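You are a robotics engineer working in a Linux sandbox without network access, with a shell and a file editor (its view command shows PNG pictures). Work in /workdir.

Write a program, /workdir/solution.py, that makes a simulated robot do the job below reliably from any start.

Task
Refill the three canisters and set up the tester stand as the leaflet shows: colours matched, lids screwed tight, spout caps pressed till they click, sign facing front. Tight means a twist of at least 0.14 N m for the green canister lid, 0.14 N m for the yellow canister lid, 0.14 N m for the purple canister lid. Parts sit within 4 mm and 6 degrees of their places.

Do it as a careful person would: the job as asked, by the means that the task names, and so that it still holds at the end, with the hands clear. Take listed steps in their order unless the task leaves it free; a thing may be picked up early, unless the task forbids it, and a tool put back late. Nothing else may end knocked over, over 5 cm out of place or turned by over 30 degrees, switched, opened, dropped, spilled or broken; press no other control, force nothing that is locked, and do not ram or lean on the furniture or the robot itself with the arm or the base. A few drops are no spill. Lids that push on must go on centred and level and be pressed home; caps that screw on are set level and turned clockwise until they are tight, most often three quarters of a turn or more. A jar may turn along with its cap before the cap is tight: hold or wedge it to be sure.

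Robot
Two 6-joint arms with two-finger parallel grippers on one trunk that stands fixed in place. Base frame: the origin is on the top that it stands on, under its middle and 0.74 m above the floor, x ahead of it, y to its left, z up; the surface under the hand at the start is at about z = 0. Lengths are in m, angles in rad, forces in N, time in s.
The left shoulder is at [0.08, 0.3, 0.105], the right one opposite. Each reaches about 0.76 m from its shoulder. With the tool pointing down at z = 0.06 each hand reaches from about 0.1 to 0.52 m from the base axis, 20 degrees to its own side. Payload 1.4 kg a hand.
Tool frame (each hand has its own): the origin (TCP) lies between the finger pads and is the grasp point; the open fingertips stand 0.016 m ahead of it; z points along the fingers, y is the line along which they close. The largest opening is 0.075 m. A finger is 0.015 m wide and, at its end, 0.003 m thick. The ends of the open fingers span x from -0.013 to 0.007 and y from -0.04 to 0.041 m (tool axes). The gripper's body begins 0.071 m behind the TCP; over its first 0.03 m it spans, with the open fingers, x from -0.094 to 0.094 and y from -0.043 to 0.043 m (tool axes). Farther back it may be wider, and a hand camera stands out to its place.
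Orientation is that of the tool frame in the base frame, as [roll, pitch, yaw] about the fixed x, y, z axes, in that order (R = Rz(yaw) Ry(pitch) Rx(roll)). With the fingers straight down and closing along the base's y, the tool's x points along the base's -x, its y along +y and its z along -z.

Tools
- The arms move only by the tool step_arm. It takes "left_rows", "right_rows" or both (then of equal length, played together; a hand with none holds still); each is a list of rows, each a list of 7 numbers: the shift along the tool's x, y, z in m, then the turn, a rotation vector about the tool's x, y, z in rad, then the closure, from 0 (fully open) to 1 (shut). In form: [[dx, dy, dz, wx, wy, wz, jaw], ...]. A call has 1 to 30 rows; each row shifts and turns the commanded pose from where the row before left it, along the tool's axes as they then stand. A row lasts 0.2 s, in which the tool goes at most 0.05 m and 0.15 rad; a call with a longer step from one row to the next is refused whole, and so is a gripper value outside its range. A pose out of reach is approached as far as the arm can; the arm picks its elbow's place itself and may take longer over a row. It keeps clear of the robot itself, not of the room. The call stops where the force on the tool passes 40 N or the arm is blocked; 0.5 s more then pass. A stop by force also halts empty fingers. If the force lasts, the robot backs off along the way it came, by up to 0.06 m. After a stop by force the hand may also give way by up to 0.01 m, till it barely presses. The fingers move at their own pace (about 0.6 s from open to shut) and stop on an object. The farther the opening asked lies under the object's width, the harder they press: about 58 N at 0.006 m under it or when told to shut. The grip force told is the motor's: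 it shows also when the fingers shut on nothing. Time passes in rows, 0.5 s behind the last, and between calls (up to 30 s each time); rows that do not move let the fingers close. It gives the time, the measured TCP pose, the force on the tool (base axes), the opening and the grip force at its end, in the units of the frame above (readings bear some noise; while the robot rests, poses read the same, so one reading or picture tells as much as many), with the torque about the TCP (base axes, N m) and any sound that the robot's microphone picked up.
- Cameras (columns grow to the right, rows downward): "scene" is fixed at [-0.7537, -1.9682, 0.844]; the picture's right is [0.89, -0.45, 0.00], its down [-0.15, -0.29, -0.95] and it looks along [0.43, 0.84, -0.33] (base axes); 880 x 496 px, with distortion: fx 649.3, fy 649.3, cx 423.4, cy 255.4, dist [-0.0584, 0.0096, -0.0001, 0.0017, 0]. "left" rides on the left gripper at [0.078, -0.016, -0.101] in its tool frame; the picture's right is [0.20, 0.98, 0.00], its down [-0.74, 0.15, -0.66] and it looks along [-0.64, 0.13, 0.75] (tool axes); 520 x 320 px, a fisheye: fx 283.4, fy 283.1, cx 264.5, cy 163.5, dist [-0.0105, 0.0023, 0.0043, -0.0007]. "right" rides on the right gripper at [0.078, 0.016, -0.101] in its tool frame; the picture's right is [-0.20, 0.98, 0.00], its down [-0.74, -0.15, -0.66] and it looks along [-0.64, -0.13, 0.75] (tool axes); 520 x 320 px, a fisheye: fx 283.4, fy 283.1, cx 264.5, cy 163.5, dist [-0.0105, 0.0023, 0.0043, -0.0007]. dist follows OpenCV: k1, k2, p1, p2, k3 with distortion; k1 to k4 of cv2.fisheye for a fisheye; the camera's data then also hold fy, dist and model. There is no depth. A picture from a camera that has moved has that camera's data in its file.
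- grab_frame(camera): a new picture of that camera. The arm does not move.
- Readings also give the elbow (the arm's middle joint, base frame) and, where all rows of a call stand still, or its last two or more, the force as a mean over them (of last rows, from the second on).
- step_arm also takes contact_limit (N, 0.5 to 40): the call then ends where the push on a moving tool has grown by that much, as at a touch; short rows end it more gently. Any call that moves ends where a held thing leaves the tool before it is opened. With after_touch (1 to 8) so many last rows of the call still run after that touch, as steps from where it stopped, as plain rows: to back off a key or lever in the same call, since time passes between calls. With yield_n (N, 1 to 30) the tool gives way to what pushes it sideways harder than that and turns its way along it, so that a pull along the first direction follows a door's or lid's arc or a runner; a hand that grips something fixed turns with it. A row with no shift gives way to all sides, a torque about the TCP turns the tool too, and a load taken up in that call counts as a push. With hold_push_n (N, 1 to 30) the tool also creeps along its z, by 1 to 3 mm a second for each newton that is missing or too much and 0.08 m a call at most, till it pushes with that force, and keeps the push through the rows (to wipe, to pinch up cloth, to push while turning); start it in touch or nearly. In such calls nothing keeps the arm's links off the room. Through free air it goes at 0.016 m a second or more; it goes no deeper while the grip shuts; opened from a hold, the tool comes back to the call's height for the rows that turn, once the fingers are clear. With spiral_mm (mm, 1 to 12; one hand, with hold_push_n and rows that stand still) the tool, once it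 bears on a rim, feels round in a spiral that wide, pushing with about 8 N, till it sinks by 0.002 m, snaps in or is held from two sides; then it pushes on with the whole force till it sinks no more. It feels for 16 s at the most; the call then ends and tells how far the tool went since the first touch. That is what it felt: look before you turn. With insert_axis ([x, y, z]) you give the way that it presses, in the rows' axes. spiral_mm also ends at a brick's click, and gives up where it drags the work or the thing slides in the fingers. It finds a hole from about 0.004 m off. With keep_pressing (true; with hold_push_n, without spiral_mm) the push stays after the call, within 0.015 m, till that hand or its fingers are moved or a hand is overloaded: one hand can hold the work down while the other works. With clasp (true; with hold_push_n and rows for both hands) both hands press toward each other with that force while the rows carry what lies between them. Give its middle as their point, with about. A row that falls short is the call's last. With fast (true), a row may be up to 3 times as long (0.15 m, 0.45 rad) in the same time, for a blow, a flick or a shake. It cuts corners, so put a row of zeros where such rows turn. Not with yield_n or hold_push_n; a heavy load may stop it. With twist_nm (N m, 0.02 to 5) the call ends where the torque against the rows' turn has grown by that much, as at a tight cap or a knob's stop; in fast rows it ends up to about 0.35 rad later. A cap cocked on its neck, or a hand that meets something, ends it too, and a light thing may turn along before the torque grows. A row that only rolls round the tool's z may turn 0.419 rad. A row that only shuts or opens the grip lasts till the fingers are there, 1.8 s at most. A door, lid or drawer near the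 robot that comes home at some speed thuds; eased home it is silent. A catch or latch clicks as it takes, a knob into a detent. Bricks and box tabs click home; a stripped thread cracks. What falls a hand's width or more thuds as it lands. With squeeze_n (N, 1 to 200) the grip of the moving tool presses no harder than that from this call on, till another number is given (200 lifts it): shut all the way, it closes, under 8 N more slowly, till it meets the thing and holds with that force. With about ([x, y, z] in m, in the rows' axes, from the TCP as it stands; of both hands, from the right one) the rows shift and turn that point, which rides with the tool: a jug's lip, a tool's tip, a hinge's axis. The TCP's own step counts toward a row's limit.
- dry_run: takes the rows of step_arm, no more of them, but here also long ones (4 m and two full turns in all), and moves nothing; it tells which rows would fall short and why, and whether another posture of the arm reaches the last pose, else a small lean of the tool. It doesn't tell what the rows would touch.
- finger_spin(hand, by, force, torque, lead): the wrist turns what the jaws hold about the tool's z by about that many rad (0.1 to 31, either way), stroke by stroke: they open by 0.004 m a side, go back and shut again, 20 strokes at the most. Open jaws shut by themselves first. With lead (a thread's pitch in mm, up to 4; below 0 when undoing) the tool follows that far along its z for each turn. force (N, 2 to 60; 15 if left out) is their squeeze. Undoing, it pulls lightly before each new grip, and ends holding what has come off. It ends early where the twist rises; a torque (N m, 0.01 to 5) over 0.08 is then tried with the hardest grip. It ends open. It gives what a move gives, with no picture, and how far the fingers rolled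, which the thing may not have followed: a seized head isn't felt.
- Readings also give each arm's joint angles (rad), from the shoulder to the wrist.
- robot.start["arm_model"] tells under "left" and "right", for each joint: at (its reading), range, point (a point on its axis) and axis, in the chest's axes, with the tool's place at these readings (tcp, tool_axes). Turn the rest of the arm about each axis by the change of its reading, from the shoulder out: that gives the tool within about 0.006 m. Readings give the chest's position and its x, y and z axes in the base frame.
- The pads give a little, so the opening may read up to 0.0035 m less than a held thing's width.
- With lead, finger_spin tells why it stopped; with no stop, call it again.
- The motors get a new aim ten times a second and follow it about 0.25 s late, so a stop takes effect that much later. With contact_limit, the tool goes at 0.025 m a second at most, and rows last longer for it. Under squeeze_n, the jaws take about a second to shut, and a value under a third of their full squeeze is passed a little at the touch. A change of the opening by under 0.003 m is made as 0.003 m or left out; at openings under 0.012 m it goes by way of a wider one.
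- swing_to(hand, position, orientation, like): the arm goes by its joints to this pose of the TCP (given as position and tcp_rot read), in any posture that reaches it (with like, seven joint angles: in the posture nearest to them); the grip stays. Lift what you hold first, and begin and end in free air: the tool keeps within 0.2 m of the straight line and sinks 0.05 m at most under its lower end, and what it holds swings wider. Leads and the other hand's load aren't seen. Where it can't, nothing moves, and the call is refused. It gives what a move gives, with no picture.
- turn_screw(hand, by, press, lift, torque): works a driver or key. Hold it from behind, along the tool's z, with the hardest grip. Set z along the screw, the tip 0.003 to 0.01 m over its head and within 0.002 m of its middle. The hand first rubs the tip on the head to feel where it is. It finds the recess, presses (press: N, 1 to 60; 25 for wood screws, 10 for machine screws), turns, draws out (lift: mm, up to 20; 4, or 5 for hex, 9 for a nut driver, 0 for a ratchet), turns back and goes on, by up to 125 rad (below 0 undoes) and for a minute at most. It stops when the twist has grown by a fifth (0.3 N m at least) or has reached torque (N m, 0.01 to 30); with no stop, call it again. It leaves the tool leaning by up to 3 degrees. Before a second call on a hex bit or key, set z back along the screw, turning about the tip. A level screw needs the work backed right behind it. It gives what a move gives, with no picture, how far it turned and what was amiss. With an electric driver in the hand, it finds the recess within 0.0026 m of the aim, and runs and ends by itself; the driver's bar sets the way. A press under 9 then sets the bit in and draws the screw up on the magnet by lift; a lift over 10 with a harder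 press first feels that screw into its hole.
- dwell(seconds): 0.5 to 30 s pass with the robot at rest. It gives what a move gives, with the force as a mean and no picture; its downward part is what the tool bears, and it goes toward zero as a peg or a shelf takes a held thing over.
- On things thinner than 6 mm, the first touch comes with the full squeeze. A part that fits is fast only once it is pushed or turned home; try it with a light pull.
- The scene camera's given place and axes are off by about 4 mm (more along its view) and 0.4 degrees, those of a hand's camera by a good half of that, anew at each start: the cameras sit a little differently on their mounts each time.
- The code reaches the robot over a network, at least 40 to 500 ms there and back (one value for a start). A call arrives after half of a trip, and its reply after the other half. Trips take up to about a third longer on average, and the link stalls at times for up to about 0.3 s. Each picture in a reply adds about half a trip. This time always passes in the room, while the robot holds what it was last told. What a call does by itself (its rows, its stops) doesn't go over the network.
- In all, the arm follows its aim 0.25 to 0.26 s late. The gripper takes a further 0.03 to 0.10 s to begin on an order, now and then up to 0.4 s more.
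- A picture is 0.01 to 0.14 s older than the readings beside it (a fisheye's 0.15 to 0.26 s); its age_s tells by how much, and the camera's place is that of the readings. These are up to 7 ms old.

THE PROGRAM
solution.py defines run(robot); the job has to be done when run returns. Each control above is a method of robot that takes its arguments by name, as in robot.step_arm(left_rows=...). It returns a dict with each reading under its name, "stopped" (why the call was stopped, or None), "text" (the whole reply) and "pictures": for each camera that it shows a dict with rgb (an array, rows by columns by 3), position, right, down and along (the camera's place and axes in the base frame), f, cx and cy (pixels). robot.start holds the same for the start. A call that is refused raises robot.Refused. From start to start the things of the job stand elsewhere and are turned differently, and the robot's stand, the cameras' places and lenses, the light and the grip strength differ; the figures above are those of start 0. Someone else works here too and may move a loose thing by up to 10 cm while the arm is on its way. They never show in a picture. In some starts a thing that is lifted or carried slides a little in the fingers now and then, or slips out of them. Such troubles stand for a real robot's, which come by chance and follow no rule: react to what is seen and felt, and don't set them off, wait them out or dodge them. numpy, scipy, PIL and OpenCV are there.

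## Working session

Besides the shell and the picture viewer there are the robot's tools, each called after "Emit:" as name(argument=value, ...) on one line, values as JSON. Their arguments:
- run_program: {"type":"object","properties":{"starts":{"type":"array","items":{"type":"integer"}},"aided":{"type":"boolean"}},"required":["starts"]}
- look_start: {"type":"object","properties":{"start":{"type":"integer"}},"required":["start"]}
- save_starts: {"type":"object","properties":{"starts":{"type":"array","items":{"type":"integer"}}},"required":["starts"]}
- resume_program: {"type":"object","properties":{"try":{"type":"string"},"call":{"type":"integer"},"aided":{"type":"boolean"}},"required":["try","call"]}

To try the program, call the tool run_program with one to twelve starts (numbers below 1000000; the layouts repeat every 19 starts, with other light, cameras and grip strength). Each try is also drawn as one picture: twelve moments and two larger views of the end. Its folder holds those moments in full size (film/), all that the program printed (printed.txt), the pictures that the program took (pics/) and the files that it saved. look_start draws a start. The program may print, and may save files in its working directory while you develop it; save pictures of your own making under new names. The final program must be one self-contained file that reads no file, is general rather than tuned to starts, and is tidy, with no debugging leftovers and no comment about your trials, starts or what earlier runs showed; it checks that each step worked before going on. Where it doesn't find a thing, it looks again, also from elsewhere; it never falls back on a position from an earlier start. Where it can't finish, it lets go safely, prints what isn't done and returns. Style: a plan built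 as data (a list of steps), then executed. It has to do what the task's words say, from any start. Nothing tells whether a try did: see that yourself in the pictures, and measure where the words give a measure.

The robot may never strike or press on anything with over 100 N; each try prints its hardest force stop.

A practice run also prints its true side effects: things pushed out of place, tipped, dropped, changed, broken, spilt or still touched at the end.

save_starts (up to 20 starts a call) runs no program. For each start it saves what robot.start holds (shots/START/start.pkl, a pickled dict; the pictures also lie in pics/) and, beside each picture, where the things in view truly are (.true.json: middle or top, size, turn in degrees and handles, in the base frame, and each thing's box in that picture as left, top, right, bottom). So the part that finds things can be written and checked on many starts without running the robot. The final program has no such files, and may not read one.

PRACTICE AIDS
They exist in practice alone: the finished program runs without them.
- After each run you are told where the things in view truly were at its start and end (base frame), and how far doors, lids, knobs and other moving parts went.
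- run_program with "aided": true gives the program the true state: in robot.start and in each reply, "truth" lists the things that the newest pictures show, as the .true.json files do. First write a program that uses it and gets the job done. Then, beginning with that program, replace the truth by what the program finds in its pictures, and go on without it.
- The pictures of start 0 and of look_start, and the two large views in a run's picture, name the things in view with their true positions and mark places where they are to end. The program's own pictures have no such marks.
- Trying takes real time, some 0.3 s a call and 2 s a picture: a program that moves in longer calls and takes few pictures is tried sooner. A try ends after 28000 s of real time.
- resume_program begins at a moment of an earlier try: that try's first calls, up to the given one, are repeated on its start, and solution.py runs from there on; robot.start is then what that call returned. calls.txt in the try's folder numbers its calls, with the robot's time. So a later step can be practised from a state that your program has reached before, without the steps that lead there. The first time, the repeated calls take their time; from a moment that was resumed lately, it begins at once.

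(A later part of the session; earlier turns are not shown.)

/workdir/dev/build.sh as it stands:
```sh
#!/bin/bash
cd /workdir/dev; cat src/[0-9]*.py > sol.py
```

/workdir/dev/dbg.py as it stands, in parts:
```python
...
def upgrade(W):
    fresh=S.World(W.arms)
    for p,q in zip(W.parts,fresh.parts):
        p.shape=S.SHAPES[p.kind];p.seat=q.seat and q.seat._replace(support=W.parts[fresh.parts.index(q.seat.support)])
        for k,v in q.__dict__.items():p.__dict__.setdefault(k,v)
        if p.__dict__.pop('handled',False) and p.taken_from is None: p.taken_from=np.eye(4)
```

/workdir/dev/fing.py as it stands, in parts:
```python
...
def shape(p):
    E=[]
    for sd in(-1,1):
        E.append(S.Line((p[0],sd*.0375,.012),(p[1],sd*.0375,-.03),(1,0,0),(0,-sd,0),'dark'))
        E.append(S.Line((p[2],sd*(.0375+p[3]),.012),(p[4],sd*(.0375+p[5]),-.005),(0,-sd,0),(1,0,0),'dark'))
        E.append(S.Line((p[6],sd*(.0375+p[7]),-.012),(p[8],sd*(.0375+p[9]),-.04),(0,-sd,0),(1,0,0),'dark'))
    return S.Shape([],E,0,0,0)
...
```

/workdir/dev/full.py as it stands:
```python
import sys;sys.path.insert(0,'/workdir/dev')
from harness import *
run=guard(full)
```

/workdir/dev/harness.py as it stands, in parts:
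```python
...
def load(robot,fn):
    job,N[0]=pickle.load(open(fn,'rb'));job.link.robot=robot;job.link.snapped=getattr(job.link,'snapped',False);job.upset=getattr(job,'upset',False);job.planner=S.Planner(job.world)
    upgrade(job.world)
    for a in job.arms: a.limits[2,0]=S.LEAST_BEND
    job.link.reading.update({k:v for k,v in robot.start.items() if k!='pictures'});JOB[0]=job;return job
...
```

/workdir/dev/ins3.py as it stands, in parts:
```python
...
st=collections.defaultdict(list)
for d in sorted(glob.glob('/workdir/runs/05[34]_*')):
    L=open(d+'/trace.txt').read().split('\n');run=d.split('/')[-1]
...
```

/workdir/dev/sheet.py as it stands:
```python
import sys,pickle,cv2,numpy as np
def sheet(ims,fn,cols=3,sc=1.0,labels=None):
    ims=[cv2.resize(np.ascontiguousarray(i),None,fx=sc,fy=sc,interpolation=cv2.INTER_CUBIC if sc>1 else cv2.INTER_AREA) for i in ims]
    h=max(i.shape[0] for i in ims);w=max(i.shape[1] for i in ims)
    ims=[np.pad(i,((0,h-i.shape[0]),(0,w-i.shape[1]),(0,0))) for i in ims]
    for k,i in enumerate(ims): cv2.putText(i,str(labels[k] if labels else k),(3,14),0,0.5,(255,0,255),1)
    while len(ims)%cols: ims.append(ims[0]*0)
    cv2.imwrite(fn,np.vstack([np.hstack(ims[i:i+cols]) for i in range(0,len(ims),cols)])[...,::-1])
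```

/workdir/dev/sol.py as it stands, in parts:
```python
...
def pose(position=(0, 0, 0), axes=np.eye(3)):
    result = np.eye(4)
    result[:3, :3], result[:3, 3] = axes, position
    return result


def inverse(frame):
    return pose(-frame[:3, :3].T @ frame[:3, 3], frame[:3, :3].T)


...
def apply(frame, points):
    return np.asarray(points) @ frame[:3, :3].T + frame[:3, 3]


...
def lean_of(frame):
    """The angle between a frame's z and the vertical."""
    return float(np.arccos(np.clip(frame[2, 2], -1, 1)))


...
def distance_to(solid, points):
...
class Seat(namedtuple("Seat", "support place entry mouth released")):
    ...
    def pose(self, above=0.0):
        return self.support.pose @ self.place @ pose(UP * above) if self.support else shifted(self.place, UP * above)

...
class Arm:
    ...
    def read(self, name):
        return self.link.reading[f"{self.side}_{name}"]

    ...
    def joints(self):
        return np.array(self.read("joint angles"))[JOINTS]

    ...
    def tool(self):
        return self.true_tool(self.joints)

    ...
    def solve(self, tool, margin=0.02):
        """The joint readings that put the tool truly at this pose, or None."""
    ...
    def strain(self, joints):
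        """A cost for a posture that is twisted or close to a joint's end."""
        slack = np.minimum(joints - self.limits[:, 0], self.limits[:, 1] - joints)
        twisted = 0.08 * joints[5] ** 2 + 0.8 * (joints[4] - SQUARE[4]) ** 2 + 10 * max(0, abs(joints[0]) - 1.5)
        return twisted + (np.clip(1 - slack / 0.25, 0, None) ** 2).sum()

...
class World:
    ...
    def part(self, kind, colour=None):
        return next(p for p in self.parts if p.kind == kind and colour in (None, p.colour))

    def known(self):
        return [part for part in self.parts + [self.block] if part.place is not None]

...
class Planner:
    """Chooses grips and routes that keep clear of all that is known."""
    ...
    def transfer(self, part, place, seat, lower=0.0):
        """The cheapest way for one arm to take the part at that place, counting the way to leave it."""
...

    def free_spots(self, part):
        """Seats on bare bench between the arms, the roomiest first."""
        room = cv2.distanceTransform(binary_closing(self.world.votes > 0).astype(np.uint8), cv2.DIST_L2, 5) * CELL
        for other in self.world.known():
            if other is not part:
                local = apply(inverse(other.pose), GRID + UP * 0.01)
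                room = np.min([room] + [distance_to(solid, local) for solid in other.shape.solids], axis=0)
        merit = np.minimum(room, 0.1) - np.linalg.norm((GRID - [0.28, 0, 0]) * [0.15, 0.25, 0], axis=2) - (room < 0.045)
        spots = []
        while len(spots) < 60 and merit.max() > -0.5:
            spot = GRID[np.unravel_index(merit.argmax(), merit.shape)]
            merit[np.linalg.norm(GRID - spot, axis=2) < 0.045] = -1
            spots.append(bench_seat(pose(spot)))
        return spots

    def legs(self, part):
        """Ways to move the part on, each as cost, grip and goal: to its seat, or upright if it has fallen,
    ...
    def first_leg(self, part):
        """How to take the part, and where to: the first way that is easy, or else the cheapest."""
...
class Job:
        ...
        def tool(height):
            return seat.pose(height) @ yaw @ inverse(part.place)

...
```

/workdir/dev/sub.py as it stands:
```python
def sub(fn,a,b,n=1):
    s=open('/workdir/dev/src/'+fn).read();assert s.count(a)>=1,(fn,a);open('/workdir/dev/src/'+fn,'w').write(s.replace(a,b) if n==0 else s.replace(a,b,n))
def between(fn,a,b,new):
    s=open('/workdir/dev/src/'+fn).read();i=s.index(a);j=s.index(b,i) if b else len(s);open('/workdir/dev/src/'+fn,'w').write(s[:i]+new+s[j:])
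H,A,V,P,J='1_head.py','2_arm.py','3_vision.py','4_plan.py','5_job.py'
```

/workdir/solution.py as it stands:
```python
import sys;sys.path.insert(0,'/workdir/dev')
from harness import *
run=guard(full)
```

```bash
cd /workdir/dev; for r in 053_start55 053_start58 054_start74 054_start77; do echo $r; grep -E "^==|TROUBLE|let_go/set_gap|grip/set_gap" ../runs/$r/trace.txt | cut -c1-130 | awk '/^== place/{h=$0;n=0;buf=""} {buf=buf"\n"$0} /grip\/set_gap/{n++} /let_go/{ if(n>=2){print buf;buf=""} }' | grep -v "no clear" | head -24; done
```

```text
053_start55

== place ['purple lid'] after call 324 t=479
#330 lace/take/grip/set_gap 1 {'squeeze_n': 20} l p[274.6 220.8 17.1] F[-0. -0. 2.] M[0.02, 0.01, -0.04] g60.8/16.1 
#342 ut_down/let_go/set_gap 1 l p[ 88.2 121.9 17. ] F[-0. -0. 0.] M[0.01, -0.01, -0.01] g74.8/0.1 
!! TROUBLE the right arm was stopped at the end of its reach
!! TROUBLE the right arm was stopped at the end of its reach
#365 lace/take/grip/set_gap 1 {'squeeze_n': 20} r p[ 89.7 118.9 16.9] F[1. 1. 1.] M[-0.03, -0.03, -0.05] g60.8/16.9 
#376 ut_down/let_go/set_gap 1 r p[ 326.9 -171.6 112.9] F[2. 1. 1.] M[0.01, 0.01, 0.02] g74.4/0.0 
053_start58

== place ['green lid'] after call 163 t=274
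#169 lace/take/grip/set_gap 1 {'squeeze_n': 20} l p[295.9 243.2 16.1] F[ 1. -1. 4.] M[0.07, 0.03, -0.01] g60.8/16.8 
#181 ut_down/let_go/set_gap 1 l p[107.2 89.2 17.2] F[ 0. -0. 1.] M[-0.06, 0.02, 0.02] g74.8/0.1 
#190 lace/take/grip/set_gap 1 {'squeeze_n': 20} r p[107.9 88.2 17.3] F[-0. -3. 0.] M[0.12, -0.06, -0.02] g61.0/17.3 
#201 ut_down/let_go/set_gap 1 r p[374.4 65.2 17.2] F[1. 2. 5.] M[-0.13, 0.12, -0.02] g74.9/0.1 

#209 lace/take/grip/set_gap 1 {'squeeze_n': 20} r p[370.1 58.6 16.5] F[1. 1. 3.] M[-0.01, 0.08, 0.04] g60.2/17.0 
#220 ut_down/let_go/set_gap 1 r p[344.3 -75.8 118.8] F[0. 0. 0.] M[-0.02, 0.0, 0.0] g75.0/0.0 
054_start74

== place ['purple lid'] after call 323 t=558
#330 lace/take/grip/set_gap 1 {'squeeze_n': 20} l p[277.3 222.1 15.8] F[0. 1. 3.] M[-0.03, -0.02, 0.02] g60.7/16.4 
#342 ut_down/let_go/set_gap 1 l p[ 87.1 119.5 16.1] F[-1. 1. 1.] M[-0.03, -0.08, 0.03] g74.6/0.1 
!! TROUBLE the right arm was stopped at the end of its reach
#360 lace/take/grip/set_gap 1 {'squeeze_n': 20} r p[ 90.9 119.2 16.1] F[-0. -3. 0.] M[0.04, 0.05, 0.0] g60.9/16.9 
#372 ut_down/let_go/set_gap 1 r p[ 327.5 -171.5 111.2] F[2. 2. 1.] M[-0.03, 0.05, 0.0] g75.0/0.2 

== place ['sign'] after call 515 t=860
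#520 lace/take/grip/set_gap 1 {'squeeze_n': 40} r p[177.6 -12.3 57.3] F[-0. -1. 2.] M[0.05, -0.05, -0.02] g2.2/34.0 
#543 ut_down/let_go/set_gap 1 r p[264.9 -76.6 54. ] F[-1. -2. 0.] M[0.07, -0.1, 0.04] g17.2/0.0 
== straighten ['sign'] after call 545 t=902
#553 traighten/grip/set_gap 1 {'squeeze_n': 40} r p[264.7 -76.  54.8] F[ 0. -0. -0.] M[0.01, 0.04, 0.02] g2.2/34.4 
#554 aighten/let_go/set_gap 1 r p[264.5 -75.8 54.7] F[ 0. -1. 0.] M[0.06, 0.01, 0.0] g17.2/0.2 
054_start77

== place ['purple roll'] after call 137 t=221
#145 lace/take/grip/set_gap 1 {'squeeze_n': 14} r p[ 456.6 -195.6  79.4] F[-0. 2. -0.] M[0.01, -0.03, -0.02] g42.9/17.3 
!! TROUBLE the right arm was stopped in row 2 (right hand): the held thing left the tool; the commanded pose is now the measured o
#158 lace/take/grip/set_gap 1 {'squeeze_n': 14} r p[ 453.1 -197.3  78.6] F[-1. 0. 1.] M[0.0, 0.03, 0.0] g42.9/18.3 
#168 ut_down/let_go/set_gap 1 r p[ 336.6 -265.  125.4] F[1. 2. 1.] M[-0.01, 0.04, 0.02] g57.9/0.0 

== place ['green lid'] after call 170 t=262
#176 lace/take/grip/set_gap 1 {'squeeze_n': 20} l p[293.8 242.6 16.2] F[ 0. -0. 2.] M[-0.05, 0.01, -0.02] g60.8/16.5 
#189 ut_down/let_go/set_gap 1 l p[105.2 89.8 16.5] F[-0. -1. 6.] M[0.13, -0.12, 0.0] g74.7/0.2 
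#199 lace/take/grip/set_gap 1 {'squeeze_n': 20} r p[106.1 90.4 17.7] F[0. 3. 4.] M[-0.11, -0.04, 0.04] g61.1/18.0 
#211 ut_down/let_go/set_gap 1 r p[125.6 154.8 20.3] F[0. 0. 0.] M[0.0, -0.03, 0.0] g74.9/0.0 

!! TROUBLE the right arm was stopped at the end of its reach
#230 lace/take/grip/set_gap 1 {'squeeze_n': 20} r p[128.2 155.4 18.8] F[1. 1. 1.] M[-0.02, 0.08, -0.01] g60.7/16.0 
#242 ut_down/let_go/set_gap 1 r p[341.3 -76.2 115.4] F[2. 1. 1.] M[-0.03, 0.07, 0.03] g74.7/0.1 
```

```bash
cd /workdir/dev; cat > tleg.py <<'EOF'
"""list the hand-over options at a checkpoint: tleg.py RUN kind colour"""
from dbg import *
import sys,re,glob,harness
run,kind,colour=sys.argv[1:4]
d='/workdir/runs/'+run
n=[int(re.search(r'call (\d+)',l).group(1)) for l in open(d+'/trace.txt') if l.startswith(f"== place ['{colour} {kind}']")][0]
job=pickle.load(open(f'{d}/ck{n:04d}.pkl','rb'))[0];upgrade(job.world);P=S.Planner(job.world);p=job.world.part(kind,colour)
for i,(cost,reach,seat) in enumerate(P.legs(p)):
    if cost<S.NO_WAY:
        on=P.transfer(p,seat.pose(),p.seat) if not seat.support else reach
        print(i,round(cost,2),seat.pose()[:2,3].round(2),reach.arm.side,round(reach.cost,2),'onward',on.arm.side,round(on.cost,2),on.arm.solve(on.tool).round(2),'lean',round(np.degrees(S.lean_of(on.tool@S.pose(axes=np.diag([1,-1,-1]))))))
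    if i>30:break
EOF
python3 tleg.py 054_start77 lid green; python3 tleg.py 053_start55 lid green
```

```text
1 4.12 [0.11 0.09] left 0.02 onward right 2.12 [1.33 0.54 1.57 1.06 1.56 1.34] lean 0
2 4.08 [0.15 0.12] left 0.01 onward right 2.08 [1.35 0.65 1.37 0.97 1.57 0.05] lean 10
3 4.08 [0.32 0.05] left 0.03 onward right 2.08 [ 0.93  0.68  1.32  0.99  1.54 -0.11] lean 10
4 4.08 [0.37 0.05] left 0.02 onward right 2.08 [0.84 0.83 1.07 1.1  1.57 0.06] lean 10
5 4.32 [0.16 0.17] left 0.02 onward right 2.32 [1.35 0.89 0.95 1.15 1.57 0.06] lean 10
6 4.24 [0.11 0.04] left 1.0 onward right 2.24 [1.29 0.28 1.93 0.94 1.56 1.83] lean 0
7 5.85 [ 0.1  -0.03] left 0.85 onward right 3.85 [1.29 0.36 1.88 1.08 1.48 0.5 ] lean 10
8 4.08 [0.2  0.11] left 0.02 onward right 2.08 [ 1.24  0.66  1.34  0.98  1.55 -0.06] lean 10
9 4.21 [0.1  0.14] left 0.03 onward right 2.21 [1.38 0.72 1.26 1.18 1.56 1.39] lean 0
10 4.08 [0.27 0.07] left 0.05 onward right 2.08 [1.05 0.64 1.4  0.96 1.56 0.01] lean 10
11 5.34 [ 0.08 -0.08] left 0.17 onward right 3.34 [ 1.3  -0.04  2.31  0.89  1.56  1.05] lean 0
12 6.0 [0.18 0.22] left 0.03 onward right 4.0 [1.17 0.89 1.07 1.07 1.24 1.98] lean 20
14 3.97 [0.16 0.07] left 0.02 onward right 1.97 [1.3  0.64 1.4  1.12 1.56 0.  ] lean 0
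15 3.99 [ 0.09 -0.13] left 0.22 onward right 1.99 [ 1.26 -0.16  2.42  0.91  1.56  0.49] lean 0
16 5.27 [0.42 0.07] left 0.11 onward right 3.27 [ 0.92  0.9   0.99  1.21  1.73 -1.95] lean 10
17 4.84 [0.36 0.1 ] left 0.01 onward right 2.84 [0.78 0.86 1.07 1.19 1.39 1.84] lean 10
18 4.9 [0.06 0.08] left 2.82 onward right 2.9 [1.38 0.51 1.66 1.03 1.39 1.38] lean 10
22 4.71 [0.21 0.16] left 0.02 onward right 2.71 [1.24 0.91 0.91 1.18 1.63 0.46] lean 10
29 4.73 [0.05 0.13] left 0.09 onward right 2.73 [1.42 0.68 1.36 1.14 1.39 1.43] lean 10
30 4.76 [0.11 0.19] left 0.74 onward right 2.76 [1.32 0.81 1.16 1.15 1.39 1.86] lean 10
0 2.57 [0.33 0.02] left 2.57 onward left 2.57 [-0.06  0.27  2.01  1.06  1.59 -0.06] lean 10
1 4.15 [0.1  0.12] left 0.0 onward left 2.15 [ 1.29 -0.26  2.46  0.8   1.66  0.51] lean 10
2 4.12 [0.17 0.16] left 0.01 onward right 2.12 [1.35 0.85 1.02 1.04 1.52 0.04] lean 10
3 5.0 [0.46 0.04] left 2.08 onward left 3.0 [ 0.58  0.9   0.93  1.23  1.44 -0.98] lean 10
4 4.31 [0.1  0.07] left 0.61 onward right 2.31 [1.36 0.46 1.68 0.94 1.51 1.37] lean 0
5 5.12 [0.1  0.02] left 3.08 onward right 3.12 [1.33 0.21 2.03 0.85 1.51 1.86] lean 0
6 4.13 [0.21 0.12] left 0.08 onward right 2.13 [1.23 0.72 1.25 0.95 1.59 0.44] lean 10
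7 4.13 [ 0.14 -0.16] left 0.44 onward left 2.13 [1.37 0.84 1.04 1.1  1.59 0.07] lean 10
8 4.12 [0.15 0.11] left 0.0 onward right 2.12 [1.37 0.61 1.43 0.87 1.52 0.06] lean 10
9 4.17 [0.17 0.21] left 0.02 onward left 2.17 [ 0.61 -0.46  2.59  0.89  1.68  0.62] lean 10
10 4.13 [ 0.19 -0.14] left 0.84 onward left 2.13 [ 1.26  0.8   1.11  1.07  1.57 -0.04] lean 10
11 4.59 [0.17 0.26] left 0.18 onward left 2.59 [ 0.01 -0.23  2.51  1.03  1.49  0.53] lean 10
12 4.21 [0.06 0.15] left 0.03 onward left 2.21 [ 1.48 -0.43  2.56  0.88  1.69  0.7 ] lean 10
13 5.3 [0.05 0.09] left 2.39 onward right 3.3 [1.44 0.62 1.48 1.06 1.35 1.18] lean 10
14 4.16 [0.12 0.17] left 0.02 onward left 2.16 [ 1.06 -0.45  2.58  0.88  1.67  0.54] lean 10
15 4.2 [0.22 0.17] left 0.06 onward left 2.2 [ 0.62 -0.16  2.39  0.82  1.71  0.88] lean 10
16 4.13 [0.36 0.2 ] left 0.0 onward left 2.13 [0.3  0.25 1.96 0.77 1.59 0.05] lean 10
17 4.58 [0.18 0.31] left 0.02 onward left 2.58 [-0.36 -0.19  2.48  1.02  1.51  0.43] lean 10
18 4.82 [0.48 0.2 ] left 0.23 onward left 2.82 [0.05 0.64 1.45 1.06 1.41 1.63] lean 10
19 4.22 [ 0.14 -0.21] left 1.59 onward right 2.22 [ 0.7  -0.39  2.56  0.91  1.51  0.44] lean 0
20 4.17 [0.53 0.26] left 0.97 onward left 2.17 [0.06 0.86 1.01 1.12 1.64 0.32] lean 10
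21 4.14 [0.39 0.41] left 0.01 onward left 2.14 [-0.33  0.36  1.82  0.82  1.53 -0.32] lean 10
22 4.13 [0.44 0.41] left 0.04 onward left 2.13 [-0.29  0.54  1.56  0.9   1.54 -0.28] lean 10
23 4.17 [0.19 0.41] left 0.03 onward left 2.17 [-0.67 -0.32  2.51  0.84  1.49 -0.65] lean 10
24 4.24 [0.18 0.36] left 0.02 onward left 2.24 [-0.54 -0.5   2.61  0.93  1.71  0.77] lean 10
25 4.21 [0.49 0.39] left 0.14 onward left 2.21 [-0.2   0.71  1.27  1.08  1.44 -0.97] lean 10
26 4.93 [0.35 0.44] left 1.07 onward left 2.93 [-0.3   0.49  1.7   1.1   1.71 -0.81] lean 10
27 4.17 [0.52 0.35] left 0.27 onward left 2.17 [-0.11  0.82  1.09  1.11  1.49 -0.62] lean 10
28 4.98 [0.23 0.44] left 1.1 onward left 2.98 [-0.43  0.09  2.22  0.96  1.73 -0.94] lean 10
29 6.68 [0.3  0.45] left 2.78 onward left 4.68 [-0.38  0.33  1.92  1.02  1.72 -0.88] lean 10
30 6.83 [0.16 0.45] left 2.87 onward left 4.83 [-0.62 -0.14  2.44  0.94  1.75 -1.13] lean 10
```

```bash
cd /workdir/dev; cat > tleg2.py <<'EOF'
from dbg import *
import sys,re,glob,harness,inspect,textwrap
src=textwrap.dedent(inspect.getsource(S.Planner.free_spots))
def variant(w):
    ns=dict(S.__dict__);exec(src.replace('[0.15, 0.25, 0]',w),ns);return ns['free_spots']
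V=[variant(w) for w in ('[0.15, 0.25, 0]','[0.4, 0.25, 0]','[0.6, 0.25, 0]')]
for d in sorted(glob.glob('/workdir/runs/05[34]_*')):
    txt=open(d+'/trace.txt').read()
    for blk in txt.split('\n== ')[1:]:
        m=re.match(r"place \['(\w+) (\w+)'\] after call (\d+)",blk)
        if m and blk.count('let_go/set_gap')>1:
            job=pickle.load(open(f'{d}/ck{int(m.group(3)):04d}.pkl','rb'))[0];upgrade(job.world);P=S.Planner(job.world);p=job.world.part(m.group(2),m.group(1))
            if p.place is None: continue
            out=[]
            for v in V:
                S.Planner.free_spots=v
                reach,seat=P.first_leg(p)
                on=P.transfer(p,seat.pose(),p.seat) if not seat.support else reach
                room=min(S.distance_to(s,S.apply(S.inverse(o.pose),seat.pose()[:3,3]+S.UP*.01)) for o in job.world.known() if o is not p for s in o.shape.solids)
                out.append(f'{seat.pose()[:2,3].round(2)} room {room:.3f} {on.arm.side[0]} c{on.cost:.1f} j{on.arm.solve(on.tool)[0]:.2f}' if not seat.support else 'direct')
            print(d[-11:],int(d[-2:])%19,p.name,' | '.join(out),flush=True)
EOF
python3 tleg2.py
```

```text
053_start55 17 purple lid [0.09 0.12] room 0.108 r c1.6 j1.42 | [0.19 0.15] room 0.088 r c1.7 j1.39 | [0.19 0.15] room 0.088 r c1.7 j1.39
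053_start56 18 green roll [ 0.33 -0.12] room 0.101 l c2.3 j0.97 | [ 0.33 -0.12] room 0.101 l c2.3 j0.97 | [ 0.33 -0.12] room 0.101 l c2.3 j0.97
053_start57 0 purple lid [0.12 0.04] room 0.085 r c1.6 j1.39 | [0.27 0.14] room 0.065 r c2.5 j1.22 | [0.3  0.15] room 0.075 r c3.0 j1.22
053_start58 1 green lid [0.11 0.09] room 0.110 r c2.2 j1.33 | [0.31 0.05] room 0.072 r c2.1 j0.95 | [0.3  0.05] room 0.068 r c2.1 j0.97
053_start59 2 green lid [0.25 0.05] room 0.075 r c1.7 j1.09 | [0.25 0.05] room 0.075 r c1.7 j1.09 | [0.28 0.04] room 0.065 r c1.8 j0.99
053_start60 3 purple lid [ 0.1  -0.09] room 0.106 r c1.9 j1.22 | [ 0.15 -0.14] room 0.099 r c1.8 j1.03 | [0.29 0.14] room 0.065 r c3.6 j1.21
053_start61 4 purple lid [0.09 0.11] room 0.086 r c2.1 j1.40 | [0.19 0.12] room 0.068 r c2.1 j1.27 | [ 0.26 -0.16] room 0.048 r c2.1 j0.43
053_start63 6 green roll [ 0.1  -0.12] room 0.103 l c2.6 j1.38 | [ 0.22 -0.23] room 0.105 l c2.6 j1.27 | [ 0.23 -0.23] room 0.098 l c2.6 j1.25
053_start65 8 purple lid [ 0.15 -0.03] room 0.103 r c1.9 j1.29 | [ 0.15 -0.03] room 0.103 r c1.9 j1.29 | [ 0.16 -0.03] room 0.096 r c1.9 j1.26
054_start68 11 purple lid [ 0.15 -0.06] room 0.101 r c1.9 j1.25 | [ 0.17 -0.07] room 0.099 r c1.9 j1.18 | [ 0.17 -0.07] room 0.099 r c1.9 j1.18
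054_start70 13 yellow lid [0.1  0.05] room 0.073 r c2.2 j1.32 | [0.2  0.04] room 0.048 r c2.3 j1.21 | [0.25 0.16] room 0.052 r c3.2 j1.31
054_start71 14 green roll [ 0.13 -0.04] room 0.091 l c2.0 j1.31 | [ 0.13 -0.04] room 0.091 l c2.0 j1.31 | [ 0.29 -0.2 ] room 0.083 r c2.6 j0.38
054_start71 14 purple lid [ 0.13 -0.05] room 0.090 r c1.8 j1.31 | [ 0.13 -0.05] room 0.090 r c1.8 j1.31 | [ 0.19 -0.04] room 0.065 r c1.8 j1.15
054_start72 15 green roll [ 0.09 -0.11] room 0.082 r c2.5 j1.25 | [0.15 0.16] room 0.086 l c1.9 j1.02 | [ 0.32 -0.31] room 0.095 r c2.3 j-0.04
054_start72 15 purple lid [ 0.09 -0.12] room 0.090 r c1.6 j1.36 | [0.16 0.17] room 0.094 r c2.1 j1.29 | [0.19 0.14] room 0.064 r c2.0 j1.40
054_start73 16 green lid direct | direct | direct
054_start74 17 purple lid [0.09 0.12] room 0.108 r c1.6 j1.42 | [0.17 0.16] room 0.098 r c1.7 j1.26 | [0.19 0.15] room 0.087 r c1.7 j1.21
054_start75 18 green roll [ 0.33 -0.12] room 0.103 l c2.3 j0.97 | [ 0.33 -0.12] room 0.103 l c2.3 j0.97 | [ 0.33 -0.12] room 0.103 l c2.3 j0.97
054_start76 0 purple lid [0.12 0.04] room 0.084 r c1.5 j1.39 | [0.31 0.15] room 0.075 r c3.1 j1.20 | [0.31 0.15] room 0.075 r c3.1 j1.20
054_start77 1 green lid [0.11 0.09] room 0.109 r c2.1 j1.33 | [0.3  0.05] room 0.069 r c2.1 j0.96 | [0.3  0.05] room 0.069 r c2.1 j0.96
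054_start78 2 green lid [0.25 0.05] room 0.076 r c1.7 j1.09 | [0.25 0.05] room 0.076 r c1.7 j1.09 | [0.28 0.04] room 0.065 r c1.7 j1.04
```

```bash
cd /workdir/dev; cat > e3.py <<'EOF'
from sub import *
sub(P,'[0.15, 0.25, 0]','[0.4, 0.25, 0]')
sub(A,'10 * max(0, abs(joints[0]) - 1.5)','10 * max(0, abs(joints[0]) - 1.3)')
EOF
python3 e3.py; ./build.sh; sed -i "s/V=\[variant(w) for w in .*/V=[variant('')]/; s/src.replace('\[0.15, 0.25, 0\]',w)/src/" tleg2.py; python3 tleg2.py; cp full.py ../solution.py
```

```text
053_start55 17 purple lid [0.19 0.15] room 0.088 r c1.8 j1.21
053_start56 18 green roll [ 0.33 -0.12] room 0.101 l c2.3 j0.97
053_start57 0 purple lid [0.27 0.14] room 0.065 r c2.5 j1.22
053_start58 1 green lid [0.31 0.05] room 0.072 r c2.1 j0.95
053_start59 2 green lid [0.25 0.05] room 0.075 r c1.7 j1.09
053_start60 3 purple lid [ 0.15 -0.14] room 0.099 r c1.8 j1.03
053_start61 4 purple lid [0.19 0.12] room 0.068 r c2.1 j1.27
053_start63 6 green roll [ 0.22 -0.23] room 0.105 l c2.6 j1.27
053_start65 8 purple lid [ 0.15 -0.03] room 0.103 r c1.9 j1.29
054_start68 11 purple lid [ 0.17 -0.07] room 0.099 r c1.9 j1.18
054_start70 13 yellow lid [0.2  0.04] room 0.048 r c2.3 j1.21
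054_start71 14 green roll [ 0.13 -0.04] room 0.091 l c2.1 j1.31
054_start71 14 purple lid [ 0.13 -0.05] room 0.090 r c1.8 j1.28
054_start72 15 green roll [ 0.32 -0.31] room 0.095 r c2.3 j-0.04
054_start72 15 purple lid [0.16 0.17] room 0.094 r c2.1 j1.29
054_start73 16 green lid direct
054_start74 17 purple lid [0.17 0.16] room 0.098 r c1.7 j1.26
054_start75 18 green roll [ 0.33 -0.12] room 0.103 l c2.3 j0.97
054_start76 0 purple lid [0.31 0.15] room 0.075 r c3.1 j1.20
054_start77 1 green lid [0.3  0.05] room 0.069 r c2.1 j0.96
054_start78 2 green lid [0.25 0.05] room 0.076 r c1.7 j1.09
```

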